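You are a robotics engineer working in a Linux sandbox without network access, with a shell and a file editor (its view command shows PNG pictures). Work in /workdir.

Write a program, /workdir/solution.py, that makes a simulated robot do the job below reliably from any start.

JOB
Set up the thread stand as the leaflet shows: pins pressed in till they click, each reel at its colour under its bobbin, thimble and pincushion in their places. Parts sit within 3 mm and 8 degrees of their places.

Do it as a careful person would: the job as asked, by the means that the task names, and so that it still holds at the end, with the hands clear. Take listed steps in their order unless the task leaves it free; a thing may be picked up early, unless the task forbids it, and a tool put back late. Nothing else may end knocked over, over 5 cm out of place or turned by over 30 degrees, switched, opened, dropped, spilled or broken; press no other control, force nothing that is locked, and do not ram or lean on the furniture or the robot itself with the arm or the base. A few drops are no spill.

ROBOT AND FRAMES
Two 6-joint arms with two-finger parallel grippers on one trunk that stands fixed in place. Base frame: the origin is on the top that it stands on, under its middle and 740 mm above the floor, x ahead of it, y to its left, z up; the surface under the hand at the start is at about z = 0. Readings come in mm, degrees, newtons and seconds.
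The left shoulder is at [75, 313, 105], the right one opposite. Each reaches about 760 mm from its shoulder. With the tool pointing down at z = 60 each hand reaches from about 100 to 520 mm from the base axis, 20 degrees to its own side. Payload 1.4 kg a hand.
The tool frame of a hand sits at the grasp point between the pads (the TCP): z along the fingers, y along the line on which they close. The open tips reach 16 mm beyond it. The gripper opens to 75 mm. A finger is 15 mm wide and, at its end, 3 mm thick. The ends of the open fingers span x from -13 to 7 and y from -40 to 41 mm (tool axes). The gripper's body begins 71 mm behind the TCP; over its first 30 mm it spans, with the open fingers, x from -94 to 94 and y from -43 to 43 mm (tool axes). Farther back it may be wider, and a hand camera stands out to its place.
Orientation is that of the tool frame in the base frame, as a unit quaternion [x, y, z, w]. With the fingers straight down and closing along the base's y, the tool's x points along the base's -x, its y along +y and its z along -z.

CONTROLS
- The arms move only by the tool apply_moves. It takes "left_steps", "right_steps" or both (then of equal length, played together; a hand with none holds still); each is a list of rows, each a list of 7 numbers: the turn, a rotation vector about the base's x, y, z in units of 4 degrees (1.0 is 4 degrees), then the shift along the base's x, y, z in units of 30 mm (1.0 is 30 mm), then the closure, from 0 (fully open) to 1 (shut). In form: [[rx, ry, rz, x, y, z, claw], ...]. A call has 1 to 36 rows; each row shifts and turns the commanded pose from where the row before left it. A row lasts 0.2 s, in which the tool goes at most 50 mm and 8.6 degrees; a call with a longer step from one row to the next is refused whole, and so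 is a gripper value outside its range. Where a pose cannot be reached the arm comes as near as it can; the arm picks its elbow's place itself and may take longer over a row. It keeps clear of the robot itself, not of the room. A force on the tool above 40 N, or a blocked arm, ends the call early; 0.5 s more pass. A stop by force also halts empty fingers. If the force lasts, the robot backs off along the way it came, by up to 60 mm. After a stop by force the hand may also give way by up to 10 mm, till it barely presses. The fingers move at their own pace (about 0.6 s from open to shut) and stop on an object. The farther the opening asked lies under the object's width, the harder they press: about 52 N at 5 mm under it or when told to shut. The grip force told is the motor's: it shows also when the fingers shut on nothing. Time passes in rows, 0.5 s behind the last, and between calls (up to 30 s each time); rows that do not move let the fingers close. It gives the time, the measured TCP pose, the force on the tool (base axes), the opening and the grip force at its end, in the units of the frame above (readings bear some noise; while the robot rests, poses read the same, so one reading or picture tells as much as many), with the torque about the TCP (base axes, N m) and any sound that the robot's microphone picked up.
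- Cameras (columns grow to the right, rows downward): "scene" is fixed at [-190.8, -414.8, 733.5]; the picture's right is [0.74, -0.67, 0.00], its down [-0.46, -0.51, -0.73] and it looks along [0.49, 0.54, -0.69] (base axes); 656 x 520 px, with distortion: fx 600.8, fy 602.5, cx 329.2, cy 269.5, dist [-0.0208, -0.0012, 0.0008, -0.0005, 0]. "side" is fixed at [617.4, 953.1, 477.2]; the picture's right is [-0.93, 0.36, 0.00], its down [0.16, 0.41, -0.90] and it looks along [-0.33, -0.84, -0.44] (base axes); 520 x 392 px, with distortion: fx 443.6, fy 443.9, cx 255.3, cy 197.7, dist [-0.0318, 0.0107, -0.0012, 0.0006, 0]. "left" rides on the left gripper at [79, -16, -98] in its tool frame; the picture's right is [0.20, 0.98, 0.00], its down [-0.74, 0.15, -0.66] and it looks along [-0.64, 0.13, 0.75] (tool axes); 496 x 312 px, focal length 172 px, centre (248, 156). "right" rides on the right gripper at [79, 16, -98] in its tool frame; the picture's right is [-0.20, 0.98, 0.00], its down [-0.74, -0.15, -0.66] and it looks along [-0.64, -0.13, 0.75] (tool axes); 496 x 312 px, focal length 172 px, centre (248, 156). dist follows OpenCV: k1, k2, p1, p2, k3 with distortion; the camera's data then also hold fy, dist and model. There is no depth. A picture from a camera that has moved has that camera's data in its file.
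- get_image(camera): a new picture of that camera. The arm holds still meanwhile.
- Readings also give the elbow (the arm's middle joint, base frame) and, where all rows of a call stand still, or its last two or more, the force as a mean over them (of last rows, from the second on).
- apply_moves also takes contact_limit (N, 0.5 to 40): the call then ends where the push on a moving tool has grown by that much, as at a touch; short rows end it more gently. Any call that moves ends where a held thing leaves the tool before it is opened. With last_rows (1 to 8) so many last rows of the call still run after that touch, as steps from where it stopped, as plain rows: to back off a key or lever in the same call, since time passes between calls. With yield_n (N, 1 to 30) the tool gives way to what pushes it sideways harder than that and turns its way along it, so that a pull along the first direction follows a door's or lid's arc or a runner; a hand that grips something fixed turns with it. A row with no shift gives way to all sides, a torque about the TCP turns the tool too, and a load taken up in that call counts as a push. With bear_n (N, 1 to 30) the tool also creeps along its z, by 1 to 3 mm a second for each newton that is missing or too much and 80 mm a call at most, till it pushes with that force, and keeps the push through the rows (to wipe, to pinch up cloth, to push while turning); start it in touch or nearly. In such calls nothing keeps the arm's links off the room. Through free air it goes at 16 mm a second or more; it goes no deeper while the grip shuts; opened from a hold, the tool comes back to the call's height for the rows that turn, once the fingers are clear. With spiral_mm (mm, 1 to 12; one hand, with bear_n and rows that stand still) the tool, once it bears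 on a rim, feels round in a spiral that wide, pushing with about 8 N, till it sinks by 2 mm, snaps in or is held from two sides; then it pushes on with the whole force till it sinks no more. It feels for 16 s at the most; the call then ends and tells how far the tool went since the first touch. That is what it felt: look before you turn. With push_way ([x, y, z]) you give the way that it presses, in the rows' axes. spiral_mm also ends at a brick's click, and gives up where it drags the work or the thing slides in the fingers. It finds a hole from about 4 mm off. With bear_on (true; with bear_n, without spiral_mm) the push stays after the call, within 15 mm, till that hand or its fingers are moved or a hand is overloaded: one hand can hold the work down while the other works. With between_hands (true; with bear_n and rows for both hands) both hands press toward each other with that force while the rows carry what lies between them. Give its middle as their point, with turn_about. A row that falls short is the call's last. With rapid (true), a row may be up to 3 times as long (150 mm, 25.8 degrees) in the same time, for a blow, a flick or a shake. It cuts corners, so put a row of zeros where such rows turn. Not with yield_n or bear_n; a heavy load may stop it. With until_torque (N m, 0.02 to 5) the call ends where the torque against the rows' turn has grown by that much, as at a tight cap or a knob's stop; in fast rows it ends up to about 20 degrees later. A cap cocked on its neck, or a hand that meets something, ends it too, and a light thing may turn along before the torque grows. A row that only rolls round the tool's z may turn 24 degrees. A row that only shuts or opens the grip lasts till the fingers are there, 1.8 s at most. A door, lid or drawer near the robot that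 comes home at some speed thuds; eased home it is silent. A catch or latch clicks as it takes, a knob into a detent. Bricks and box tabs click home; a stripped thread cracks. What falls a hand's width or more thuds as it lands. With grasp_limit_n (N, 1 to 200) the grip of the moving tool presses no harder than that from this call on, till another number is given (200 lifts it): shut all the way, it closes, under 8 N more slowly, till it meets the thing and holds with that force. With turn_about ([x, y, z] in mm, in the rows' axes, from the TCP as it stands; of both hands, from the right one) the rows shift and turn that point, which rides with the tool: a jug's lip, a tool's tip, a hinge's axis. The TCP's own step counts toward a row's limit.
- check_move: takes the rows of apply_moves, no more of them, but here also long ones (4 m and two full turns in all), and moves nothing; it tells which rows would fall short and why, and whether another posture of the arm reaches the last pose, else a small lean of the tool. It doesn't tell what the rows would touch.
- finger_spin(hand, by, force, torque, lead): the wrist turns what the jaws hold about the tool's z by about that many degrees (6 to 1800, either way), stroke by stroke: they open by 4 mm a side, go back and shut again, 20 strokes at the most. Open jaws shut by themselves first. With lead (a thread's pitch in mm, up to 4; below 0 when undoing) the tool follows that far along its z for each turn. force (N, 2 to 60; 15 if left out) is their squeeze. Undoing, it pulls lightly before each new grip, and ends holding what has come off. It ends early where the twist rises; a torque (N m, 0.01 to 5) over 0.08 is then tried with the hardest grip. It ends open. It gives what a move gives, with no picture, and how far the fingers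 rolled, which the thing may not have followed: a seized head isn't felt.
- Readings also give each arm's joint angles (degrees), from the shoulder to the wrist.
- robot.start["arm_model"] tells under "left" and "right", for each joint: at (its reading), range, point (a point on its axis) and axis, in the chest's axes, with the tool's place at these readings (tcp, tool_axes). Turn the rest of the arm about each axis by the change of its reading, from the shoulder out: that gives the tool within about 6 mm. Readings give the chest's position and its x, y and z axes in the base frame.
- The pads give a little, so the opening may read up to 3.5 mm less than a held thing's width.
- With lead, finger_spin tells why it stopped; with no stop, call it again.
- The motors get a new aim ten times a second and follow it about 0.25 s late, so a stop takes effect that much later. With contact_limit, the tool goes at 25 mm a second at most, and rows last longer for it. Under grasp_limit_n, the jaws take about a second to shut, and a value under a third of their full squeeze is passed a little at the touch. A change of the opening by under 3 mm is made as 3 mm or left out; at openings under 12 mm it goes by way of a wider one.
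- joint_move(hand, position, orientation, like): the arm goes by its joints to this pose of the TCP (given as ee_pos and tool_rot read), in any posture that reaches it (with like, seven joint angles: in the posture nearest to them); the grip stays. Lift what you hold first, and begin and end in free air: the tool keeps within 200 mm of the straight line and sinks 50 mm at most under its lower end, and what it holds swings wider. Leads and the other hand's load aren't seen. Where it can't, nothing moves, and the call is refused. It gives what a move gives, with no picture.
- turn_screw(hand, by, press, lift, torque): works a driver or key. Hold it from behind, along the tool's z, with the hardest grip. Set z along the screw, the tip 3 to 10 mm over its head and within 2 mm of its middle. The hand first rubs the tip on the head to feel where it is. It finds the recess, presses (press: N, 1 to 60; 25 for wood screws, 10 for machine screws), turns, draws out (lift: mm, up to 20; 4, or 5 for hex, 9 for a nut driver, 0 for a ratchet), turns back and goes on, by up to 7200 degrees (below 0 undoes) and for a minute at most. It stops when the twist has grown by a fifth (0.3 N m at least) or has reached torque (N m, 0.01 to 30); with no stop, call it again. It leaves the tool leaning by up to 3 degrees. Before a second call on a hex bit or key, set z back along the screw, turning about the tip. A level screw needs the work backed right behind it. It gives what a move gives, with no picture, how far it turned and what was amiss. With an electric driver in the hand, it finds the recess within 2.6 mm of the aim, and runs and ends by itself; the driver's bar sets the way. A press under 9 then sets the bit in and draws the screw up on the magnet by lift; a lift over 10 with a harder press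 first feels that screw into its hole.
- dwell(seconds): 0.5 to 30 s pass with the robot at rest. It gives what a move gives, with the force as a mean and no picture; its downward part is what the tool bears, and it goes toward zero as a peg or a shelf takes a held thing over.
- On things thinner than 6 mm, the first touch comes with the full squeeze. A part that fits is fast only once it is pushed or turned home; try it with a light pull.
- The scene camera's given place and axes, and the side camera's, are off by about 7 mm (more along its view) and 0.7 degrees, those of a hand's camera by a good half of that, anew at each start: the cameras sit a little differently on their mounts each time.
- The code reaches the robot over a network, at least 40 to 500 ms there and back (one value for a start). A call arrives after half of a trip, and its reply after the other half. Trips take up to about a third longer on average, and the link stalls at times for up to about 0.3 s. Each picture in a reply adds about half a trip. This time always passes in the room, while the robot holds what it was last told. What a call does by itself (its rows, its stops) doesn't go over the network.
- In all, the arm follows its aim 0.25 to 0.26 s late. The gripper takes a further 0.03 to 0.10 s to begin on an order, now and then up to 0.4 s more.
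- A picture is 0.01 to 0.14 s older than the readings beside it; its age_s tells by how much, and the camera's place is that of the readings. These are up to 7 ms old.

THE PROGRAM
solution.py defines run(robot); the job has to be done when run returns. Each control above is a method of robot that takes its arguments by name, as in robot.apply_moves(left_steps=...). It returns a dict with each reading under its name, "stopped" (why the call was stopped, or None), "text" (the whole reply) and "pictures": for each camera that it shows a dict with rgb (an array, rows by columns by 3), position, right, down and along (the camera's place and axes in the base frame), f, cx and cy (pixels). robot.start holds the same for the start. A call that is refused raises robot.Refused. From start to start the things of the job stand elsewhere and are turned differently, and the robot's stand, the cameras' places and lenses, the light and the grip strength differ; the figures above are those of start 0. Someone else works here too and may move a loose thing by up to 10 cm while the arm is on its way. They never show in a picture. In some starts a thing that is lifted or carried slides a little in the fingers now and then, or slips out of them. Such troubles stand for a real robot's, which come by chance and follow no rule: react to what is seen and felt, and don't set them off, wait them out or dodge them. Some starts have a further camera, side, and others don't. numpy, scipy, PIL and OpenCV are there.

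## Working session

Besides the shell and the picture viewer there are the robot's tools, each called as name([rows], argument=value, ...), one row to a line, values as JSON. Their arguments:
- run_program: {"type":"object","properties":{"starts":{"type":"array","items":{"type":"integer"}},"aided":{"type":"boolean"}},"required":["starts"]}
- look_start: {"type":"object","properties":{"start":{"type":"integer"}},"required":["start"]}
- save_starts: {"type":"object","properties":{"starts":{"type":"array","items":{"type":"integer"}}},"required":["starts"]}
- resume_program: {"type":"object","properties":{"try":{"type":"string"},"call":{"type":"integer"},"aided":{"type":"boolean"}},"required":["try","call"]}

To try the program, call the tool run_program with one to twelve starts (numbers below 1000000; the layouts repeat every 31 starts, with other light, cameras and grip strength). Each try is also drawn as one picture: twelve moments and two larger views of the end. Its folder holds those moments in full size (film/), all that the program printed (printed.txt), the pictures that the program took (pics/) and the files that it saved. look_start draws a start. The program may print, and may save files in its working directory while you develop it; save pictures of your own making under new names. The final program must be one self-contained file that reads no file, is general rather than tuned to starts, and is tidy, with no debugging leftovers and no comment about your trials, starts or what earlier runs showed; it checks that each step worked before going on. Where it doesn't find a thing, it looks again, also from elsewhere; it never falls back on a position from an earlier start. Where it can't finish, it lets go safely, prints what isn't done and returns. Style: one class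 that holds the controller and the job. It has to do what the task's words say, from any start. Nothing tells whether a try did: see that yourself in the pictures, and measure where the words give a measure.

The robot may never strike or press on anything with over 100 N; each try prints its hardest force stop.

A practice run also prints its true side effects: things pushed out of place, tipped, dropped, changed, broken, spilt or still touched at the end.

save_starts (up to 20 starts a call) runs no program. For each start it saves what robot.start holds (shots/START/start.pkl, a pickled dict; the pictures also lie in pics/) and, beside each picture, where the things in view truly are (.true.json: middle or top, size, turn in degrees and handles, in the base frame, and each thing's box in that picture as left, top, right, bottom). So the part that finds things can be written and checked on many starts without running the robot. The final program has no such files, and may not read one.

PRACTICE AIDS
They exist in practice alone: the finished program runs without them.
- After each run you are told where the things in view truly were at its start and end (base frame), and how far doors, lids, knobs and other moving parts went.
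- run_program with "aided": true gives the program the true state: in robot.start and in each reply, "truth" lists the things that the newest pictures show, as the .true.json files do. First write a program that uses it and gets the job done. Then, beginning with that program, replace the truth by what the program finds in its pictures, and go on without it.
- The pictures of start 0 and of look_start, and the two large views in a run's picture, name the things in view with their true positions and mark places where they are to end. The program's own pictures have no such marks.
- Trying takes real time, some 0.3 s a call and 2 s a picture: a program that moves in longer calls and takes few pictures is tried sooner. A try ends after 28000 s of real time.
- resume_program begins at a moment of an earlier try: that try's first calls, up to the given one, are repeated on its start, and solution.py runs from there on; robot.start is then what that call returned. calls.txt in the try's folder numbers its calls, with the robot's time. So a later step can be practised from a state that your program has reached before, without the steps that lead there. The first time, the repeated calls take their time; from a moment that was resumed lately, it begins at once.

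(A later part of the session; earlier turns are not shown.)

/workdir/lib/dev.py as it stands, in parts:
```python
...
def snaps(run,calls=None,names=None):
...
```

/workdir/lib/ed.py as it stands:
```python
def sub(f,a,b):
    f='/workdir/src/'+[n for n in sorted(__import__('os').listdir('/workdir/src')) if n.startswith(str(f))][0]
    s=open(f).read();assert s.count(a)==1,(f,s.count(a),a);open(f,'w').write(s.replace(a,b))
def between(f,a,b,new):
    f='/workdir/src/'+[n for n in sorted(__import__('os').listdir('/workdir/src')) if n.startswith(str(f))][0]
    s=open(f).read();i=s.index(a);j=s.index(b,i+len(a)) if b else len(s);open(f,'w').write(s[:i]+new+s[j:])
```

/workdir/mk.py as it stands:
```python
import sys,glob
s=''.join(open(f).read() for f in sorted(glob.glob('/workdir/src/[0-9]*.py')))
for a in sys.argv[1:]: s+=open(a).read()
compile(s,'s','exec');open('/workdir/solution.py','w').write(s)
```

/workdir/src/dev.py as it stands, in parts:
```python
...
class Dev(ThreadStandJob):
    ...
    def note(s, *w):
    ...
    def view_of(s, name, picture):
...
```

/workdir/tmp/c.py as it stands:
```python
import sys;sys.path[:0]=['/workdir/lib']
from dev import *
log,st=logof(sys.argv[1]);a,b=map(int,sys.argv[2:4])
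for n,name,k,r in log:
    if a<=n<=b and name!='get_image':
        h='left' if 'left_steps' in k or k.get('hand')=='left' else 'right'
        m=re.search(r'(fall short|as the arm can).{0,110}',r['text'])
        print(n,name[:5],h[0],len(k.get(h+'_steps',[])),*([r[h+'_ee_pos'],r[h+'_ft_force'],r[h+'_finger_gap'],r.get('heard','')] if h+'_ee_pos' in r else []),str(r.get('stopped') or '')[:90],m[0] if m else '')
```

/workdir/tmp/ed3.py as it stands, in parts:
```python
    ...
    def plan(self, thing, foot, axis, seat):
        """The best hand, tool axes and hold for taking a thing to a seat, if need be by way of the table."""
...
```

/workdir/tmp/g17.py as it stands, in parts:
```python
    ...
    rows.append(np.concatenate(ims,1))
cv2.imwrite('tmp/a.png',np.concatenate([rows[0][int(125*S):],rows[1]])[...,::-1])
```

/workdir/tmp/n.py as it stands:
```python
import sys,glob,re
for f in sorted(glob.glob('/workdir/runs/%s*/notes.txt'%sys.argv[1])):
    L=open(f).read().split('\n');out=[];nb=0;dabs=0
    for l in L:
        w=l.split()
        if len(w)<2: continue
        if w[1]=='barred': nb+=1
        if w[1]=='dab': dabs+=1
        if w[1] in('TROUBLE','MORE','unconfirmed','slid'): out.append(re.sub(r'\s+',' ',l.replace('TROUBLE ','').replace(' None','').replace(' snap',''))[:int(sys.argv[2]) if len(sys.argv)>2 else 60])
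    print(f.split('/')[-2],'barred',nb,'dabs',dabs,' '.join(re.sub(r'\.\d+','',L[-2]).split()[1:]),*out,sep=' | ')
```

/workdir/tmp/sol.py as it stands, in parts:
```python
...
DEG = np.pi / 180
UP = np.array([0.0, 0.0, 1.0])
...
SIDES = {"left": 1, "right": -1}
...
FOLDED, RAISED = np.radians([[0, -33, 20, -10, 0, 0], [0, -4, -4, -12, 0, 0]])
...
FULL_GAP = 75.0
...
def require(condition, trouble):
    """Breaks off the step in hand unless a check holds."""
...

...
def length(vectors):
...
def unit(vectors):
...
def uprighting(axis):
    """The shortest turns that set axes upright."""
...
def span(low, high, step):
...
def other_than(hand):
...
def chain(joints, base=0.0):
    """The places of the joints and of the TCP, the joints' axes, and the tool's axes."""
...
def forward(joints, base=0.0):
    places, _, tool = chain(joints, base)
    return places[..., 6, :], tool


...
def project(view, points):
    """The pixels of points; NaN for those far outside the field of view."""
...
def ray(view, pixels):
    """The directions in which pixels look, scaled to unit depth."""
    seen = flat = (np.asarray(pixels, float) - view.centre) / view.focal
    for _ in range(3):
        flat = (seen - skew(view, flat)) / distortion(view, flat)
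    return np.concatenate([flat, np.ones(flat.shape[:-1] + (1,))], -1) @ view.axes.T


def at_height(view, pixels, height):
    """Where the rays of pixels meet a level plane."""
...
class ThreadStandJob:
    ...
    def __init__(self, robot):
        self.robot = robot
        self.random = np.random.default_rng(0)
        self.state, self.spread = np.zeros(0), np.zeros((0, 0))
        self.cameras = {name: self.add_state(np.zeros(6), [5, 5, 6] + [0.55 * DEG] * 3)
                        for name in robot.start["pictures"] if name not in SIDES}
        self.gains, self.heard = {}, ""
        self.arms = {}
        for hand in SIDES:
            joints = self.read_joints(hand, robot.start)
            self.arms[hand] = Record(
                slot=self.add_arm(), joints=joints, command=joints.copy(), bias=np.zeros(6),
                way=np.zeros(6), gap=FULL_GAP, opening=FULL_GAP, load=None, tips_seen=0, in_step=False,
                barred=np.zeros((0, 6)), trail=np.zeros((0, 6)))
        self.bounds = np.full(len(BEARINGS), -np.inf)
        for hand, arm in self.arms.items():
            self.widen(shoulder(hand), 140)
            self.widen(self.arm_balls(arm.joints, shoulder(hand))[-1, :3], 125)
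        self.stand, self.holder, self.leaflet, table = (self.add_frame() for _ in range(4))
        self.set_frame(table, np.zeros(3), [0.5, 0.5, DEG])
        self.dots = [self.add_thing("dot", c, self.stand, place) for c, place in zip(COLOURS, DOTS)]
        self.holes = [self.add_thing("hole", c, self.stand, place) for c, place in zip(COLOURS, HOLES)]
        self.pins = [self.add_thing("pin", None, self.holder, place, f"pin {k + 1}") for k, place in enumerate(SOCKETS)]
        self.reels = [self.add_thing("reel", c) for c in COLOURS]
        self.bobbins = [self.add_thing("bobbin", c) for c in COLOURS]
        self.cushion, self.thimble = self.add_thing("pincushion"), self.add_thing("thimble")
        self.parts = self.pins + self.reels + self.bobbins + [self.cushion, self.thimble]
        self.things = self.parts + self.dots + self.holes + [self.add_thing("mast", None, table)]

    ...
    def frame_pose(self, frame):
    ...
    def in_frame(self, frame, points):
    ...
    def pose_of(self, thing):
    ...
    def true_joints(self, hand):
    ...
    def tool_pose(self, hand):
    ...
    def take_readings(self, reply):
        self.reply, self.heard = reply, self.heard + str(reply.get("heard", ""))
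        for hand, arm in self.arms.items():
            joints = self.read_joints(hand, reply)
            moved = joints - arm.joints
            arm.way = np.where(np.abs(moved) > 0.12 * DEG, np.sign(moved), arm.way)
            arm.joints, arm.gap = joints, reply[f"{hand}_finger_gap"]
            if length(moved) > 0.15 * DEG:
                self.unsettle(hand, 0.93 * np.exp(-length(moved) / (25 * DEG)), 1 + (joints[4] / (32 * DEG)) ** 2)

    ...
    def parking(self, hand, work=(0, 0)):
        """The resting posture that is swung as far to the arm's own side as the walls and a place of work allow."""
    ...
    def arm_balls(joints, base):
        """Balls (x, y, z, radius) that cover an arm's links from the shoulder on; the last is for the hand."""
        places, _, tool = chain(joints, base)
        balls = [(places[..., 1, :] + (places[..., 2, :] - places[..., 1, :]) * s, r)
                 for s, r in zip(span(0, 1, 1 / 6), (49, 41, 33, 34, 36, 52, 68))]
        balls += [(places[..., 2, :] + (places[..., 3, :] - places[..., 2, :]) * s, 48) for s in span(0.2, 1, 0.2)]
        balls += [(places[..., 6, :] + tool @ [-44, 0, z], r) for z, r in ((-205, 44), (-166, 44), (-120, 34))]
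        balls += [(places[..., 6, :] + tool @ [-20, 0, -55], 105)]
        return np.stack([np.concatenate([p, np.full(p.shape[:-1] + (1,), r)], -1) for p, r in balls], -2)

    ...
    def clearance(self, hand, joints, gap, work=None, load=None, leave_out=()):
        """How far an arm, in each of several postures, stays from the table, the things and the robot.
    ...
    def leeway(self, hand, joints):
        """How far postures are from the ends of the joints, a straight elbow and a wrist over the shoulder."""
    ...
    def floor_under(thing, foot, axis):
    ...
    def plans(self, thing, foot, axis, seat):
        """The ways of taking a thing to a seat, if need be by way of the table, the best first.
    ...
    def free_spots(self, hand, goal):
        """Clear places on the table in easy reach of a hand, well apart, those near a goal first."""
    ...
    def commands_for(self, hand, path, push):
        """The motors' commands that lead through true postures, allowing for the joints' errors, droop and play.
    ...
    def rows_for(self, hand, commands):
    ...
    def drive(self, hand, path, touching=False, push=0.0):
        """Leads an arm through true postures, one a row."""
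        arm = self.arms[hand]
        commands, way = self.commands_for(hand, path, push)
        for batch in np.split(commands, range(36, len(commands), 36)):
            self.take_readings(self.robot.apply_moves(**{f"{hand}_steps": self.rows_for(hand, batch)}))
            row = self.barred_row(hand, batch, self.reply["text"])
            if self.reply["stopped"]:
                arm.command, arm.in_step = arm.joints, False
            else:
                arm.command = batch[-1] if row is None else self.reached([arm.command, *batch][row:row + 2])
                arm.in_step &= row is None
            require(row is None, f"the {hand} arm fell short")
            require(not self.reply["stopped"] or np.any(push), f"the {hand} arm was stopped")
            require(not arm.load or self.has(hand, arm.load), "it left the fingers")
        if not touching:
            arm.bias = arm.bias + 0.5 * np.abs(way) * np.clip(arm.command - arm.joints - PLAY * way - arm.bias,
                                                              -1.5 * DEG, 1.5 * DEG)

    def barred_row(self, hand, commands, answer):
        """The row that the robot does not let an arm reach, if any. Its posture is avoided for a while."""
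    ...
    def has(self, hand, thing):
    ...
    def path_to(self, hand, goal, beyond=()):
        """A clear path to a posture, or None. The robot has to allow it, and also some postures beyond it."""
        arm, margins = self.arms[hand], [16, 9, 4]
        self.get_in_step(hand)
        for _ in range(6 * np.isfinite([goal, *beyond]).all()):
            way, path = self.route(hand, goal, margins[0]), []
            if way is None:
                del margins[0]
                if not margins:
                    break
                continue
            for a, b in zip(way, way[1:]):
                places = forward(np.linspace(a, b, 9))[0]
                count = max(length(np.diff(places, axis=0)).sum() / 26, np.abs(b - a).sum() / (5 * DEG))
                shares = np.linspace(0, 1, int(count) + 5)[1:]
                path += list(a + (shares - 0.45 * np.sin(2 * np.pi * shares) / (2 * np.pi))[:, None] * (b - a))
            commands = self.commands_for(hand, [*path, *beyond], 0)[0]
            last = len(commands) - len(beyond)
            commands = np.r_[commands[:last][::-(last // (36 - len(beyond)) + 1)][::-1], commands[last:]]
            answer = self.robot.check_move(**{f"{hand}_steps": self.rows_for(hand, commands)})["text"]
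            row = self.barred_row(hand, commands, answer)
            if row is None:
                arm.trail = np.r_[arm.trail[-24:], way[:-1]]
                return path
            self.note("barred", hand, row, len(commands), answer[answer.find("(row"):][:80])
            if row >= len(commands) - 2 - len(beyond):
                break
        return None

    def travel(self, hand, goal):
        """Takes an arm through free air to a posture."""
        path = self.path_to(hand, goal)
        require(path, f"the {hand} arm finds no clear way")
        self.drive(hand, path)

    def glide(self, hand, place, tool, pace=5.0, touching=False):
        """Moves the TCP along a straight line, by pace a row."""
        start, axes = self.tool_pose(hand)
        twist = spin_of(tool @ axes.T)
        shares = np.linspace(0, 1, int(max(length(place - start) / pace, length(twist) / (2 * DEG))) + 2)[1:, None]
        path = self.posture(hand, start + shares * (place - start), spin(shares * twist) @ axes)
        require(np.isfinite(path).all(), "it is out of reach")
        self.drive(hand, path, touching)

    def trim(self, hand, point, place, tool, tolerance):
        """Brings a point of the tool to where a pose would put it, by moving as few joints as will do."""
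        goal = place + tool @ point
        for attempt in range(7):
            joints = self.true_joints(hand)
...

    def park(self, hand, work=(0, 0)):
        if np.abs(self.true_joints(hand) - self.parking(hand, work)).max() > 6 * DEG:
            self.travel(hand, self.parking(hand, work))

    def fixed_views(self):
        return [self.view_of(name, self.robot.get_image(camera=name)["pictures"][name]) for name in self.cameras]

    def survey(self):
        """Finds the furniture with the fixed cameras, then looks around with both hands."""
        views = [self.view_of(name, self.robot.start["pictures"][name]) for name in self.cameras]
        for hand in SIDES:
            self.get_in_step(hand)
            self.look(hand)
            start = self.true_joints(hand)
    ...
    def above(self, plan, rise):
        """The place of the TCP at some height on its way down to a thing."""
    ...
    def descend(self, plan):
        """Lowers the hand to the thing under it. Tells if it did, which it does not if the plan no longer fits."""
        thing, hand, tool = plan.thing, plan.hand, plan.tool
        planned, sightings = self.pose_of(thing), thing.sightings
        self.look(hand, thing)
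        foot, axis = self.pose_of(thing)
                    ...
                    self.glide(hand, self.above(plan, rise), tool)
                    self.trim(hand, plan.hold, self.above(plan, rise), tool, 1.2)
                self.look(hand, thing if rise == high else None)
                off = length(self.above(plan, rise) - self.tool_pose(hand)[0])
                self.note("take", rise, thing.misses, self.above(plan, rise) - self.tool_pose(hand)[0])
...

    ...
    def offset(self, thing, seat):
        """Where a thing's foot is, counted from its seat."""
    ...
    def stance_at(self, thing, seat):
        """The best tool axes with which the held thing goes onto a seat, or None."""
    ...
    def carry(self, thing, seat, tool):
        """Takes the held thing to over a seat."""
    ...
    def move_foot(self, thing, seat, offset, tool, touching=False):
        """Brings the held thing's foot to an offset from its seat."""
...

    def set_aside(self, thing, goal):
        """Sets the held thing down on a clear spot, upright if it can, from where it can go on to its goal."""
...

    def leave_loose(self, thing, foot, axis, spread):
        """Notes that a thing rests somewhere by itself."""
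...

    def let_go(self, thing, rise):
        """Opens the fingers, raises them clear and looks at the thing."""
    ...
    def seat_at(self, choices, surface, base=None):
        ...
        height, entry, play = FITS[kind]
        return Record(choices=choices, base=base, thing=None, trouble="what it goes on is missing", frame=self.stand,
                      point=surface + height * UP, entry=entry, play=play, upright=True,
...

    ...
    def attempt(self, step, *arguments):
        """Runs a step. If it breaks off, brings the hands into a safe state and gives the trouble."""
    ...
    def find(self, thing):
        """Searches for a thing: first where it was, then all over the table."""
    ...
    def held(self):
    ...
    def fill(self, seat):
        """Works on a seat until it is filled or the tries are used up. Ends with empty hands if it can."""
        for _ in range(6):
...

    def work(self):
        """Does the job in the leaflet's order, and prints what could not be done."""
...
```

```bash
cd /workdir && cp -r src src_bak6 && PYTHONPATH=lib python - <<'E'
from ed import *
sub(2,'''        places, _, tool = chain(joints, base)
        balls = [(places[..., 1, :] +''','''        places, axes, tool = chain(joints, base)
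        balls = [(places[..., 1, :] +''')
sub(2,'''        balls += [(places[..., 6, :] + tool @ [-44, 0, z], r)''','''        balls += [(places[..., 4, :] + 78 * axes[..., 4, :], 38)]
        balls += [(places[..., 6, :] + tool @ [-44, 0, z], r)''')
sub(1,'''        self.reply, self.heard = reply, self.heard + str(reply.get("heard", ""))
''','''        self.reply, self.heard = reply, self.heard + str(reply.get("heard", ""))
        self.bumped = bool(reply["stopped"]) or "leant on" in reply["text"]
''')
sub(1,'''self.gains, self.heard = {}, ""''','''self.reply, self.gains, self.heard, self.bumped = robot.start, {}, "", False''')
sub(4,'''            require(not self.reply["stopped"] or np.any(push), f"the {hand} arm was stopped")''','''            require(not self.bumped or np.any(push), f"the {hand} arm has met something")''')
sub(5,'''                    self.trim(hand, plan.hold, self.above(plan, rise), tool, 1.2)
''','''                    self.trim(hand, plan.hold, self.above(plan, rise), tool, 1.2)
                require(not self.bumped, f"the {hand} arm has met something")
''')
between(5,'''    def park(self''','''    def fixed_views''','''    def park(self, hand, work=(0, 0)):
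        """Rests an arm clear of a place of work. The other arm goes first if it is in the way."""
        goal, other = self.parking(hand, work), other_than(hand)
        if np.abs(self.true_joints(hand) - goal).max() > 6 * DEG:
            path = self.clearance(hand, goal[None], FULL_GAP)[0] > 4 and self.path_to(hand, goal)
            if path:
                self.drive(hand, path)
            else:
                self.note("other first", other)
                self.travel(other, self.parking(other))
                self.travel(hand, goal)

''')
between(4,'''            commands = self.commands_for(hand, [*path, *beyond], 0)[0]''','''    def travel(''','''            commands = self.commands_for(hand, [*path, *beyond], 0)[0]
            last = len(commands) - len(beyond)
            commands = np.r_[commands[:last][::-(last // (36 - len(beyond)) + 1)][::-1], commands[last:]]
            row = self.check(hand, commands)
            if row is None:
                arm.trail = np.r_[arm.trail[-24:], way[:-1]]
                return path
            if row >= len(commands) - 2 - len(beyond):
                break
            if row < 3:
                self.back_off(hand)
        return None

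    def check(self, hand, commands):
        """The first of some commands that the robot would not let an arm reach, if any."""
        answer = self.robot.check_move(**{f"{hand}_steps": self.rows_for(hand, commands)})["text"]
        if "short" in answer: self.note("barred", hand, len(commands), answer[answer.find("(row"):][:80])
        return self.barred_row(hand, commands, answer)

    def back_off(self, hand):
        """Turns one joint of an arm that is hemmed in toward more room, if the robot allows it."""
        arm, joints = self.arms[hand], np.r_[np.eye(6)[:4], -np.eye(6)[:4]]
        paths = self.true_joints(hand) + joints[:, None] * span(0, 12, 3)[:, None] * DEG
        room = np.array([self.clearance(hand, path, arm.gap, load=arm.load) for path in paths])
        for k in np.argsort(-room.mean(1)):
            if room[k].min() > min(room[k, 0] - 1, 9) and self.leeway(hand, paths[k, -1]) > 0:
                if self.check(hand, self.commands_for(hand, paths[k], 0)[0]) is None:
                    self.note("back off", hand, k, room[k])
                    self.drive(hand, paths[k])
                    return

''')
between(5,'''    def set_aside(self''','''    def leave_loose''','''    def spot_at(self, thing, spot, upright):
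        """A place on the table for the held thing, as a seat."""
        height = 0 if upright else -self.floor_under(thing, np.zeros(3), uprighting(thing.grip.up) @ thing.axis)
        place, axes = self.frame_pose(self.stand)
        return Record(frame=self.stand, point=(spot * [1, 1, 0] + height * UP - place) @ axes, entry=0, rise=40,
                      upright=upright)

    def set_aside(self, thing, goal):
        """Sets the held thing down on a clear spot, upright if it can, from where it can go on to its goal."""
        options = []
        for upright in (True, False)[thing.kind == "pin":]:
            for spot in self.free_spots(thing.hand, self.in_frame(goal.frame, goal.point)):
                seat = self.spot_at(thing, spot, upright)
                tool = self.stance_at(thing, seat)
                if tool is not None:
                    onward = self.plans(thing, self.in_frame(seat.frame, seat.point), tool @ thing.axis, goal)
                    options.append((onward[0].cost if onward else np.inf, seat, tool))
                    if options[-1][0] < 12:
                        break
            if options:
                break
        require(options, "there is no room to set it down")
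        _, seat, tool = min(options, key=lambda option: option[0])
        self.carry(thing, seat, tool)
        self.set_down(thing, seat, tool)

    def set_down(self, thing, seat=None, tool=None):
        """Lowers the held thing until it rests, on a seat or else right under the hand, and lets go of it."""
        if not seat:
            seat, tool = self.spot_at(thing, self.pose_of(thing)[0], False), self.tool_pose(thing.hand)[1]
        with contextlib.suppress(RuntimeError):
            for height in span(self.offset(thing, seat)[2] - 8, -3, 7):
                if self.move_foot(thing, seat, height * UP, tool, True)[2] > height + 4:
                    break
        require(self.has(thing.hand, thing), "it left the fingers")
        foot, axis = self.pose_of(thing)
        axis = UP if axis[2] > 0.9 and thing.kind != "pin" else unit(axis * [1, 1, 0])
        self.leave_loose(thing, foot - self.floor_under(thing, foot, axis) * UP, axis, 3)
        self.let_go(thing, seat.rise)

''')
sub(6,'''        for _ in range(3):
            for thing in self.held():
                self.attempt(self.set_aside, thing, seat)
''','''        for _ in range(3):
            for thing in self.held():
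                self.attempt(self.set_aside, thing, seat)
        for thing in self.held():
            self.attempt(self.set_down, thing)
''')
sub(6,'''trouble="what it goes on is missing"''','''trouble="an earlier step is not done"''')
sub(6,'''        """Works on a seat until it is filled or the tries are used up. Ends with empty hands if it can."""''','''        """Works on a seat until it is filled or the tries are used up, and ends with empty hands."""''')
E
cat > tmp/b7.py <<'E'
import sys;sys.path[:0]=['/workdir/lib','/workdir/tmp']
from dev import *
for J,name,pic in snaps('027_94',[520,521,522,523,524,525,526]):
    for h in SIDES:
        swings = np.outer([75, 60, 45, 30, 15, 0], [SIDES[h] * DEG, 0, 0, 0, 0, 0]);P=np.r_[FOLDED + swings, RAISED + swings]
        print(h,J.clearance(h,P,75,np.array([300,0,0])).round())
    break
E
python tmp/b7.py; python mk.py src/dev.py
```

```text
left [27. 27. 27. 27. 27. 27. 27. 27. 27. 27. 27. 27.]
right [-107.  -92.  -67.  -36.    1.   27. -227. -200. -156.  -98.  -32.   27.]
```

```bash
cd /workdir && PYTHONPATH=lib python - <<'E'
from ed import *
sub(5,'''        with contextlib.suppress(RuntimeError):
            for height in span(self.offset(thing, seat)[2] - 8, -3, 7):
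                if self.move_foot(thing, seat, height * UP, tool, True)[2] > height + 4:
                    break
        require(self.has(thing.hand, thing), "it left the fingers")
''','''        for height in span(self.offset(thing, seat)[2] - 8, -3, 7):
            if self.move_foot(thing, seat, height * UP, tool, True)[2] > height + 4:
                break
''')
E
python mk.py src/dev.py
```

```text
(no output)
```

run_program(starts=[95,97,100,98,101,103,104,105])

```text
start 95: the program ran to its end; ended at 1269 s after 681 calls; force stops 0; side effects: none; picture: runs/029_start95/film.png
truly, at the start (base frame, mm): thread stand middle [233.0, 72.0, 24.0], turned -4.0 degrees; red cotton reel middle [395.0, 405.0, 21.0], turned -63.0 degrees; red wound bobbin middle [158.0, -199.0, 6.0], turned 46.0 degrees; yellow cotton reel middle [233.0, 310.0, 21.0], turned -105.0 degrees; yellow wound bobbin middle [347.0, -164.0, 6.0], turned -158.0 degrees; green cotton reel middle [486.0, 486.0, 21.0], turned 14.0 degrees; green wound bobbin middle [140.0, -122.0, 6.0], turned 175.0 degrees; blue cotton reel middle [287.0, 215.0, 21.0], turned 88.0 degrees; blue wound bobbin middle [180.0, -47.0, 6.0], turned -103.0 degrees; purple cotton reel middle [393.0, 209.0, 21.0], turned 19.0 degrees; purple wound bobbin middle [96.0, -74.0, 6.0], turned -128.0 degrees; pink cotton reel middle [382.0, 323.0, 21.0], turned -177.0 degrees; pink wound bobbin middle [317.0, -108.0, 6.0], turned -166.0 degrees; steel thimble middle [181.0, 310.0, 11.0], turned -159.0 degrees; red pincushion middle [230.0, 431.0, 19.0], turned -101.0 degrees; brass reel pin middle [416.0, -103.0, 48.0], turned -98.0 degrees
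truly, at the end (base frame, mm): thread stand middle [233.0, 72.0, 24.0], turned -4.0 degrees; red cotton reel middle [127.0, 47.0, 47.0], turned -152.0 degrees; red wound bobbin middle [126.0, 48.0, 74.0], turned 37.0 degrees; yellow cotton reel middle [191.0, 43.0, 47.0], turned 173.0 degrees; yellow wound bobbin middle [192.0, 43.0, 74.0], turned -99.0 degrees; green cotton reel middle [256.0, 37.0, 47.0], turned -61.0 degrees; green wound bobbin middle [256.0, 36.0, 74.0], turned -179.0 degrees; blue cotton reel middle [132.0, 120.0, 71.0], turned 43.0 degrees; blue wound bobbin middle [131.0, 121.0, 98.0], turned -87.0 degrees; purple cotton reel middle [196.0, 116.0, 71.0], turned -17.0 degrees; purple wound bobbin middle [195.0, 116.0, 98.0], turned -97.0 degrees; pink cotton reel middle [262.0, 110.0, 71.0], turned 131.0 degrees; pink wound bobbin middle [262.0, 112.0, 98.0], turned -154.0 degrees; steel thimble middle [327.0, 27.0, 35.0], turned -158.0 degrees; red pincushion middle [334.0, 101.0, 57.0], turned -178.0 degrees; brass reel pin middle [126.0, 47.0, 49.0], turned -55.0 degrees

start 97: the program ran to its end; ended at 1808 s after 1092 calls; force stops 0; side effects: none; picture: runs/029_start97/film.png
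truly, at the start (base frame, mm): thread stand middle [264.0, 170.0, 24.0], turned 2.0 degrees; red cotton reel middle [432.0, 416.0, 21.0], turned 11.0 degrees; red wound bobbin middle [202.0, -212.0, 6.0], turned 147.0 degrees; yellow cotton reel middle [289.0, 460.0, 21.0], turned -161.0 degrees; yellow wound bobbin middle [380.0, -250.0, 6.0], turned 32.0 degrees; green cotton reel middle [440.0, 519.0, 21.0], turned -55.0 degrees; green wound bobbin middle [112.0, -141.0, 6.0], turned -46.0 degrees; blue cotton reel middle [316.0, 303.0, 21.0], turned -115.0 degrees; blue wound bobbin middle [330.0, -185.0, 6.0], turned -84.0 degrees; purple cotton reel middle [334.0, 360.0, 21.0], turned -84.0 degrees; purple wound bobbin middle [238.0, -34.0, 6.0], turned 64.0 degrees; pink cotton reel middle [193.0, 510.0, 21.0], turned 134.0 degrees; pink wound bobbin middle [207.0, -123.0, 6.0], turned -77.0 degrees; steel thimble middle [262.0, 329.0, 11.0], turned -92.0 degrees; red pincushion middle [161.0, 406.0, 19.0], turned -98.0 degrees; brass reel pin middle [355.0, -27.0, 48.0], turned -82.0 degrees
truly, at the end (base frame, mm): thread stand middle [247.0, 179.0, 24.0], turned 17.0 degrees; red cotton reel middle [157.0, 116.0, 47.0], turned -63.0 degrees; red wound bobbin middle [156.0, 116.0, 74.0], turned -102.0 degrees; yellow cotton reel middle [219.0, 135.0, 47.0], turned 125.0 degrees; yellow wound bobbin middle [217.0, 134.0, 74.0], turned 93.0 degrees; green cotton reel middle [280.0, 155.0, 47.0], turned -115.0 degrees; green wound bobbin middle [280.0, 154.0, 74.0], turned 6.0 degrees; blue cotton reel middle [134.0, 186.0, 71.0], turned 111.0 degrees; blue wound bobbin middle [134.0, 186.0, 98.0], turned -24.0 degrees; purple cotton reel middle [197.0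, 206.0, 71.0], turned -122.0 degrees; purple wound bobbin middle [196.0, 205.0, 98.0], turned 93.0 degrees; pink cotton reel middle [260.0, 225.0, 71.0], turned 58.0 degrees; pink wound bobbin middle [260.0, 226.0, 98.0], turned -31.0 degrees; steel thimble middle [350.0, 172.0, 35.0], turned -123.0 degrees; red pincushion middle [329.0, 243.0, 57.0], turned -172.0 degrees; brass reel pin middle [156.0, 116.0, 50.0], turned -44.0 degrees

start 100: the program ran to its end; ended at 1153 s after 685 calls; force stops 0; side effects: none; picture: runs/029_start100/film.png
truly, at the start (base frame, mm): thread stand middle [282.0, 113.0, 24.0], turned 175.0 degrees; red cotton reel middle [555.0, 311.0, 21.0], turned -130.0 degrees; red wound bobbin middle [307.0, -140.0, 6.0], turned -87.0 degrees; yellow cotton reel middle [371.0, 234.0, 21.0], turned 73.0 degrees; yellow wound bobbin middle [240.0, -222.0, 6.0], turned -10.0 degrees; green cotton reel middle [348.0, 480.0, 21.0], turned 78.0 degrees; green wound bobbin middle [60.0, -121.0, 6.0], turned -14.0 degrees; blue cotton reel middle [191.0, 256.0, 21.0], turned -93.0 degrees; blue wound bobbin middle [263.0, -74.0, 6.0], turned -93.0 degrees; purple cotton reel middle [363.0, 325.0, 21.0], turned 106.0 degrees; purple wound bobbin middle [1.0, -90.0, 6.0], turned 144.0 degrees; pink cotton reel middle [401.0, 462.0, 21.0], turned -106.0 degrees; pink wound bobbin middle [229.0, -136.0, 6.0], turned -60.0 degrees; steel thimble middle [209.0, 311.0, 11.0], turned 73.0 degrees; red pincushion middle [359.0, 400.0, 19.0], turned -87.0 degrees; brass reel pin middle [384.0, -60.0, 48.0], turned -103.0 degrees
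truly, at the end (base frame, mm): thread stand middle [282.0, 113.0, 24.0], turned 175.0 degrees; red cotton reel middle [391.0, 136.0, 47.0], turned 171.0 degrees; red wound bobbin middle [391.0, 136.0, 74.0], turned -75.0 degrees; yellow cotton reel middle [326.0, 142.0, 47.0], turned -10.0 degrees; yellow wound bobbin middle [325.0, 142.0, 74.0], turned -11.0 degrees; green cotton reel middle [259.0, 148.0, 47.0], turned -74.0 degrees; green wound bobbin middle [259.0, 150.0, 74.0], turned 45.0 degrees; blue cotton reel middle [383.0, 62.0, 71.0], turned -140.0 degrees; blue wound bobbin middle [383.0, 62.0, 98.0], turned -72.0 degrees; purple cotton reel middle [318.0, 67.0, 71.0], turned 61.0 degrees; purple wound bobbin middle [317.0, 66.0, 98.0], turned 23.0 degrees; pink cotton reel middle [254.0, 75.0, 71.0], turned -180.0 degrees; pink wound bobbin middle [254.0, 75.0, 98.0], turned -46.0 degrees; steel thimble middle [190.0, 159.0, 35.0], turned 28.0 degrees; red pincushion middle [183.0, 86.0, 57.0], turned -162.0 degrees; brass reel pin middle [390.0, 136.0, 50.0], turned -79.0 degrees

start 98: the program ran to its end; ended at 1338 s after 833 calls; force stops 0; side effects: none; picture: runs/029_start98/film.png
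truly, at the start (base frame, mm): thread stand middle [364.0, 127.0, 24.0], turned -43.0 degrees; red cotton reel middle [662.0, 195.0, 21.0], turned -28.0 degrees; red wound bobbin middle [-94.0, 15.0, 6.0], turned 125.0 degrees; yellow cotton reel middle [619.0, 282.0, 21.0], turned -14.0 degrees; yellow wound bobbin middle [28.0, -73.0, 6.0], turned 91.0 degrees; green cotton reel middle [706.0, 316.0, 21.0], turned -19.0 degrees; green wound bobbin middle [136.0, 245.0, 6.0], turned 179.0 degrees; blue cotton reel middle [513.0, 217.0, 21.0], turned -101.0 degrees; blue wound bobbin middle [131.0, -38.0, 6.0], turned -152.0 degrees; purple cotton reel middle [601.0, 221.0, 21.0], turned -63.0 degrees; purple wound bobbin middle [175.0, 114.0, 6.0], turned -143.0 degrees; pink cotton reel middle [650.0, 454.0, 21.0], turned 161.0 degrees; pink wound bobbin middle [141.0, 86.0, 6.0], turned -109.0 degrees; steel thimble middle [468.0, 265.0, 11.0], turned 14.0 degrees; red pincushion middle [467.0, 454.0, 19.0], turned -107.0 degrees; brass reel pin middle [296.0, 0.0, 48.0], turned -143.0 degrees
truly, at the end (base frame, mm): thread stand middle [364.0, 127.0, 24.0], turned -43.0 degrees; red cotton reel middle [265.0, 175.0, 47.0], turned -65.0 degrees; red wound bobbin middle [264.0, 175.0, 74.0], turned -166.0 degrees; yellow cotton reel middle [311.0, 130.0, 47.0], turned -50.0 degrees; yellow wound bobbin middle [311.0, 131.0, 74.0], turned 30.0 degrees; green cotton reel middle [361.0, 87.0, 47.0], turned -41.0 degrees; green wound bobbin middle [349.0, 85.0, 75.0], turned 57.0 degrees; blue cotton reel middle [315.0, 230.0, 71.0], turned -108.0 degrees; blue wound bobbin middle [314.0, 230.0, 98.0], turned -86.0 degrees; purple cotton reel middle [363.0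, 185.0, 71.0], turned -78.0 degrees; purple wound bobbin middle [362.0, 184.0, 98.0], turned -106.0 degrees; pink cotton reel middle [410.0, 141.0, 71.0], turned 123.0 degrees; pink wound bobbin middle [409.0, 140.0, 98.0], turned -62.0 degrees; steel thimble middle [409.0, 33.0, 35.0], turned -18.0 degrees; red pincushion middle [459.0, 87.0, 57.0], turned -156.0 degrees; brass reel pin middle [264.0, 175.0, 50.0], turned -121.0 degrees

start 101: the program ran to its end; ended at 1327 s after 798 calls; force stops 0; side effects: none; picture: runs/029_start101/film.png
truly, at the start (base frame, mm): thread stand middle [332.0, 60.0, 24.0], turned -1.0 degrees; red cotton reel middle [451.0, 357.0, 21.0], turned -176.0 degrees; red wound bobbin middle [60.0, -162.0, 6.0], turned -168.0 degrees; yellow cotton reel middle [386.0, 387.0, 21.0], turned 63.0 degrees; yellow wound bobbin middle [322.0, -319.0, 6.0], turned -84.0 degrees; green cotton reel middle [547.0, 443.0, 21.0], turned -112.0 degrees; green wound bobbin middle [160.0, -42.0, 6.0], turned -10.0 degrees; blue cotton reel middle [256.0, 187.0, 21.0], turned 102.0 degrees; blue wound bobbin middle [146.0, -107.0, 6.0], turned -37.0 degrees; purple cotton reel middle [349.0, 226.0, 21.0], turned 167.0 degrees; purple wound bobbin middle [123.0, -228.0, 6.0], turned -20.0 degrees; pink cotton reel middle [248.0, 430.0, 21.0], turned -105.0 degrees; pink wound bobbin middle [309.0, -64.0, 6.0], turned -153.0 degrees; steel thimble middle [300.0, 250.0, 11.0], turned -121.0 degrees; red pincushion middle [253.0, 363.0, 19.0], turned -92.0 degrees; brass reel pin middle [342.0, -132.0, 48.0], turned -102.0 degrees
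truly, at the end (base frame, mm): thread stand middle [332.0, 60.0, 24.0], turned -1.0 degrees; red cotton reel middle [226.0, 28.0, 47.0], turned 118.0 degrees; red wound bobbin middle [226.0, 28.0, 74.0], turned -93.0 degrees; yellow cotton reel middle [292.0, 27.0, 47.0], turned -4.0 degrees; yellow wound bobbin middle [291.0, 27.0, 74.0], turned -31.0 degrees; green cotton reel middle [357.0, 27.0, 47.0], turned -171.0 degrees; green wound bobbin middle [356.0, 27.0, 74.0], turned 22.0 degrees; blue cotton reel middle [228.0, 102.0, 71.0], turned 73.0 degrees; blue wound bobbin middle [228.0, 102.0, 98.0], turned -10.0 degrees; purple cotton reel middle [293.0, 102.0, 71.0], turned 137.0 degrees; purple wound bobbin middle [292.0, 102.0, 98.0], turned -83.0 degrees; pink cotton reel middle [358.0, 100.0, 71.0], turned 180.0 degrees; pink wound bobbin middle [358.0, 101.0, 98.0], turned -130.0 degrees; steel thimble middle [428.0, 22.0, 35.0], turned -143.0 degrees; red pincushion middle [429.0, 96.0, 57.0], turned -156.0 degrees; brass reel pin middle [226.0, 28.0, 50.0], turned -73.0 degrees

start 103: the program ran to its end; ended at 1352 s after 697 calls; force stops 0; side effects: none; picture: runs/029_start103/film.png
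truly, at the start (base frame, mm): thread stand middle [282.0, -131.0, 24.0], turned -39.0 degrees; red cotton reel middle [375.0, 202.0, 21.0], turned -143.0 degrees; red wound bobbin middle [111.0, -444.0, 6.0], turned 133.0 degrees; yellow cotton reel middle [213.0, 132.0, 21.0], turned 180.0 degrees; yellow wound bobbin middle [124.0, -490.0, 6.0], turned 65.0 degrees; green cotton reel middle [366.0, 268.0, 21.0], turned -46.0 degrees; green wound bobbin middle [166.0, -337.0, 6.0], turned -98.0 degrees; blue cotton reel middle [286.0, 109.0, 21.0], turned -60.0 degrees; blue wound bobbin middle [233.0, -391.0, 6.0], turned -100.0 degrees; purple cotton reel middle [438.0, 46.0, 21.0], turned 159.0 degrees; purple wound bobbin middle [186.0, -391.0, 6.0], turned 48.0 degrees; pink cotton reel middle [294.0, 286.0, 21.0], turned 100.0 degrees; pink wound bobbin middle [244.0, -348.0, 6.0], turned -111.0 degrees; steel thimble middle [355.0, 53.0, 11.0], turned 79.0 degrees; red pincushion middle [105.0, 90.0, 19.0], turned -128.0 degrees; brass reel pin middle [378.0, -344.0, 48.0], turned -92.0 degrees
truly, at the end (base frame, mm): thread stand middle [282.0, -131.0, 24.0], turned -39.0 degrees; red cotton reel middle [179.0, -92.0, 47.0], turned 142.0 degrees; red wound bobbin middle [178.0, -93.0, 74.0], turned -70.0 degrees; yellow cotton reel middle [230.0, -132.0, 47.0], turned 156.0 degrees; yellow wound bobbin middle [229.0, -133.0, 74.0], turned -174.0 degrees; green cotton reel middle [280.0, -174.0, 47.0], turned -126.0 degrees; green wound bobbin middle [280.0, -174.0, 74.0], turned -19.0 degrees; blue cotton reel middle [225.0, -34.0, 71.0], turned -59.0 degrees; blue wound bobbin middle [225.0, -33.0, 98.0], turned 2.0 degrees; purple cotton reel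 middle [276.0, -74.0, 71.0], turned 129.0 degrees; purple wound bobbin middle [276.0, -74.0, 98.0], turned 151.0 degrees; pink cotton reel middle [327.0, -116.0, 71.0], turned 47.0 degrees; pink wound bobbin middle [326.0, -116.0, 98.0], turned -42.0 degrees; steel thimble middle [334.0, -222.0, 35.0], turned 63.0 degrees; red pincushion middle [381.0, -164.0, 57.0], turned 174.0 degrees; brass reel pin middle [230.0, -132.0, 50.0], turned -33.0 degrees

start 104: the program ran to its end; ended at 1921 s after 1164 calls; force stops 0; side effects: none; picture: runs/029_start104/film.png
truly, at the start (base frame, mm): thread stand middle [340.0, 235.0, 24.0], turned -174.0 degrees; red cotton reel middle [450.0, 562.0, 21.0], turned 126.0 degrees; red wound bobbin middle [223.0, 40.0, 6.0], turned -168.0 degrees; yellow cotton reel middle [158.0, 414.0, 21.0], turned -107.0 degrees; yellow wound bobbin middle [305.0, -162.0, 6.0], turned -137.0 degrees; green cotton reel middle [341.0, 578.0, 21.0], turned 0.0 degrees; green wound bobbin middle [108.0, 164.0, 6.0], turned -128.0 degrees; blue cotton reel middle [366.0, 425.0, 21.0], turned 177.0 degrees; blue wound bobbin middle [166.0, 33.0, 6.0], turned -80.0 degrees; purple cotton reel middle [471.0, 446.0, 21.0], turned -42.0 degrees; purple wound bobbin middle [71.0, 26.0, 6.0], turned -33.0 degrees; pink cotton reel middle [170.0, 655.0, 21.0], turned -116.0 degrees; pink wound bobbin middle [285.0, 14.0, 6.0], turned 69.0 degrees; steel thimble middle [205.0, 488.0, 11.0], turned 138.0 degrees; red pincushion middle [93.0, 439.0, 19.0], turned -125.0 degrees; brass reel pin middle [370.0, 51.0, 48.0], turned -88.0 degrees
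truly, at the end (base frame, mm): thread stand middle [340.0, 235.0, 24.0], turned -174.0 degrees; red cotton reel middle [441.0, 281.0, 47.0], turned 152.0 degrees; red wound bobbin middle [440.0, 281.0, 74.0], turned -115.0 degrees; yellow cotton reel middle [377.0, 273.0, 47.0], turned -123.0 degrees; yellow wound bobbin middle [377.0, 274.0, 74.0], turned -173.0 degrees; green cotton reel middle [312.0, 266.0, 47.0], turned -121.0 degrees; green wound bobbin middle [311.0, 265.0, 74.0], turned -99.0 degrees; blue cotton reel middle [450.0, 208.0, 71.0], turned 138.0 degrees; blue wound bobbin middle [450.0, 208.0, 98.0], turned -118.0 degrees; purple cotton reel middle [384.0, 200.0, 71.0], turned -81.0 degrees; purple wound bobbin middle [384.0, 198.0, 98.0], turned 13.0 degrees; pink cotton reel middle [321.0, 192.0, 71.0], turned 155.0 degrees; pink wound bobbin middle [321.0, 191.0, 98.0], turned 55.0 degrees; steel thimble middle [239.0, 261.0, 35.0], turned 85.0 degrees; red pincushion middle [247.0, 188.0, 57.0], turned 78.0 degrees; brass reel pin middle [440.0, 281.0, 50.0], turned -51.0 degrees

start 105: the program ran to its end; ended at 3384 s after 1647 calls; force stops 0; side effects: none; picture: runs/029_start105/film.png
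truly, at the start (base frame, mm): thread stand middle [241.0, 7.0, 24.0], turned 86.0 degrees; red cotton reel middle [358.0, 307.0, 21.0], turned -134.0 degrees; red wound bobbin middle [147.0, -335.0, 6.0], turned 12.0 degrees; yellow cotton reel middle [422.0, 251.0, 21.0], turned -74.0 degrees; yellow wound bobbin middle [266.0, -372.0, 6.0], turned -85.0 degrees; green cotton reel middle [440.0, 323.0, 21.0], turned -109.0 degrees; green wound bobbin middle [94.0, -59.0, 6.0], turned -162.0 degrees; blue cotton reel middle [158.0, 200.0, 21.0], turned 105.0 degrees; blue wound bobbin middle [196.0, -201.0, 6.0], turned -86.0 degrees; purple cotton reel middle [379.0, 169.0, 21.0], turned 68.0 degrees; purple wound bobbin middle [250.0, -311.0, 6.0], turned -2.0 degrees; pink cotton reel middle [377.0, 368.0, 21.0], turned -20.0 degrees; pink wound bobbin middle [360.0, -73.0, 6.0], turned 173.0 degrees; steel thimble middle [110.0, 111.0, 11.0], turned -113.0 degrees; red pincushion middle [191.0, 280.0, 19.0], turned -130.0 degrees; brass reel pin middle [355.0, -241.0, 48.0], turned -108.0 degrees
truly, at the end (base frame, mm): thread stand middle [241.0, 7.0, 24.0], turned 86.0 degrees; red cotton reel middle [268.0, -99.0, 47.0], turned -179.0 degrees; red wound bobbin middle [269.0, -100.0, 74.0], turned 28.0 degrees; yellow cotton reel middle [273.0, -35.0, 47.0], turned -115.0 degrees; yellow wound bobbin middle [272.0, -36.0, 74.0], turned -3.0 degrees; green cotton reel middle [275.0, 30.0, 47.0], turned -159.0 degrees; green wound bobbin middle [274.0, 30.0, 74.0], turned -130.0 degrees; blue cotton reel middle [195.0, -94.0, 71.0], turned 80.0 degrees; blue wound bobbin middle [195.0, -94.0, 98.0], turned -71.0 degrees; purple cotton reel middle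 [200.0, -31.0, 71.0], turned 24.0 degrees; pink cotton reel middle [377.0, 368.0, 21.0], turned -20.0 degrees; pink wound bobbin middle [360.0, -73.0, 6.0], turned 173.0 degrees; steel thimble middle [284.0, 102.0, 35.0], turned -97.0 degrees; red pincushion middle [210.0, 106.0, 57.0], turned 163.0 degrees; brass reel pin middle [326.0, -127.0, 18.0], turned -92.0 degrees; brass reel pin middle [199.0, -31.0, 74.0], turned -45.0 degrees
Not done: a pin: it is not to be seen
Not done: pink reel: an earlier step is not done
Not done: pink bobbin: an earlier step is not done
```

```bash
cd /workdir; python tmp/n.py 029 64 | cut -c1-1500; head -c 300 runs/029_start98/printed.txt
```

```text
029_start100 | barred | 0 | dabs | 20 | real 786 cpu 106 MB 228
029_start101 | barred | 5 | dabs | 31 | real 933 cpu 123 MB 230
029_start103 | barred | 0 | dabs | 21 | real 856 cpu 99 MB 223
029_start104 | barred | 2 | dabs | 82 | real 1357 cpu 145 MB 226 | #595 it does not go in | #675 it does not go in | #790 slid [ 0.34 1.1 20.54] [-0.18 -0. -0.98] [ 0.25 1.18 20.64] | #828 slid [ 0.24 1.05 20.92] [-0.22 0.06 -0.97] [ 2.13 1.84 29.3 | #837 it went down beside its seat | #894 it went down beside its seat | #1066 it does not go in
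029_start105 | barred | 0 | dabs | 19 | real 1725 cpu 259 MB 237 | #290 the right arm has met something stopped in row 10 (right ha | #379 it is not to be seen | #465 it is not to be seen | #547 it is not to be seen | #629 it is not to be seen | #715 it is not to be seen | #797 it is not to be seen | #879 it is not to be seen | #961 it is not to be seen | #1047 it is not to be seen | #1129 it is not to be seen | #1211 it is not to be seen | #1300 it has been moved | #1311 it is not where it was seen | #1321 it is not where it was seen | #1334 it is not where it was seen | #1586 slid [-1.36 -0.04 22.25] [-0.13 0.02 -0.99] [ 0.23 -1.13 2
029_start95 | barred | 1 | dabs | 23 | real 860 cpu 109 MB 215
029_start97 | barred | 0 | dabs | 48 | real 1232 cpu 121 MB 221 | #354 the left arm fell short | #478 it does not go in  | #607 it does not go in  | #696 the left arm fell short 
029_start98 | barred | 1 | dabs | 39 | real 1648 cpu 822 MB 223 | #359 slid [20.11 0. 28.33] [-0.71 -0. -0.71] [25.45 -0.15 29.84] | #462 slid [22.55 -0.11 32.61] [-0.64 0.01 -0.77] [27.74 -0.46 35 | #654 it does not go in | #814 slid [ 1.09 0.38 30.67] [-0.14 -0.01 -0.99] [ 2.46 -0.2 35.
```

```bash
cd /workdir && awk -F'[# ]' '$2>=255 && $2<=380' runs/029_start105/notes.txt | cut -c1-200; python tmp/c.py 029_105 280 298 | cut -c1-220
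```

```text
#255 plan pin 5 0.00 right [ 0.17  0.   -0.98] [0. 0. 1.] 21 [ 343.57 -290.13    8.  ] [0. 0. 1.]
#259 take 39 0 [-0.25  0.19  1.83]
#261 take 0 0 [ 0.81  0.57 -0.26]
#262 shut 4.20
#264 load [-0.24  1.53  0.36  1.2   0.31 -0.43] 0.68535924
#264 stance 0.00 [-0.49 -0.85 -0.18] [ 0.07  0.17 -0.98]
#267 load [-0.09  1.35  0.35  1.5   0.44 -0.5 ] 0.4025563
#270 load [-0.37  1.36  0.17  0.92  0.58 -0.4 ] 0.565007
#270 hover [0. 0. 0.] [-0.86 -0.11 18.16] [ 0.43  0.25 57.29] 7
#271 dab [ 0.42  1.31 10.36] [1.1, 1.1, 4.0]
#272 press 16 [ 1.52 -0.38  0.29] [0.2, 0.9, 13.9] snap
#273 seated [0.01 1.41 1.33] [-0.5  -0.85 -0.18] 86.71
#276 placed pin 5 False 1
#279 plan pin 6 0.00 right [ 0.17  0.02 -0.98] [0. 0. 1.] 21 [ 358.82 -242.54    8.  ] [0. 0. 1.]
#282 take 39 0 [-0.05  0.26  1.11]
#285 take 0 0 [ 0.04  0.1  -0.9 ]
#286 shut 4.00
#288 load [-0.54  1.53  0.11  0.6   0.09 -0.32] 0.7043422
#288 stance 0.00 [-0.49 -0.85 -0.17] [ 0.08  0.16 -0.98]
#290 TROUBLE the right arm has met something stopped in row 10 (right hand): the held thing left the tool; the commanded pose is now the measured one snap
#379 TROUBLE it is not to be seen None snap
281 apply r 2 [351.7, -247.0, 104.9] [-0.1, -0.6, 0.9] 21.1   
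283 apply r 8 [351.9, -247.9, 68.6] [0.8, 1.2, 0.9] 21.1   
284 apply r 2 [351.8, -246.5, 68.0] [-1.1, -0.4, 0.8] 21.1   
286 apply r 3 [351.8, -246.3, 66.6] [-1.2, -0.6, 0.1] 4.0   
287 apply r 12 [351.9, -246.1, 109.6] [0.1, 0.1, -0.7] 3.8   
289 check r 32  
290 apply r 32 [372.0, -106.3, 145.4] [0.0, -0.3, -0.7] 0.0  stopped in row 10 (right hand): the held thing left the tool; the commanded pose is now th 
291 joint r 0 [371.9, -106.3, 145.3] [-0.7, 0.1, -0.5] 0.0   
292 dwell r 0 [372.0, -106.3, 145.3] [-0.2, 0.5, -1.0] 0.0   
293 apply r 3 [372.1, -106.4, 145.4] [-1.2, -0.5, -0.6] 16.0   
294 check r 12  
295 apply r 12 [369.8, -106.3, 177.7] [-1.1, 0.0, 0.1] 75.0   
297 check r 24  
298 apply r 24 [372.9, -108.1, 153.2] [-0.6, 0.6, 0.0] 75.0   
```

```bash
cd /workdir && grep get_image runs/029_start105/calls.txt | awk '$1>290 && $1<380 {printf $1" "}'; python - <<'E'
import sys;sys.path[:0]=['/workdir/lib','/workdir/tmp']
from dev import *
ims=[]
for J,name,pic in snaps('029_105',list(range(290,380))):
    v=J.view_of(name,pic);px=project(v,np.array([326,-127,18.]));d=length(v.place-[326,-127,18])
    if np.isfinite(px).all() and (np.abs(px-v.size/2)<v.size/2-10).all():
        r=int(v.focal[0]*70/d)+5;c=cv2.getRectSubPix(pic['rgb'],(2*r,2*r),tuple(map(float,px)));c=cv2.resize(c,(320,320),interpolation=cv2.INTER_CUBIC)
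        cv2.putText(c,f'{J.n} {name} {d:.0f}',(5,18),0,.6,(255,255,0),2);ims.append(c)
ims=ims[:15];ims+=[0*ims[0]]*(-len(ims)%5)
cv2.imwrite('tmp/a.png',np.concatenate([np.concatenate(ims[k:k+5],1) for k in range(0,len(ims),5)])[...,::-1])
E
```

```text
296 299 303 310 313 317 321 322 325 328 331 334 337 340 343 346 349 350 353 356 359 362 365 368 371 374 378 379 
```

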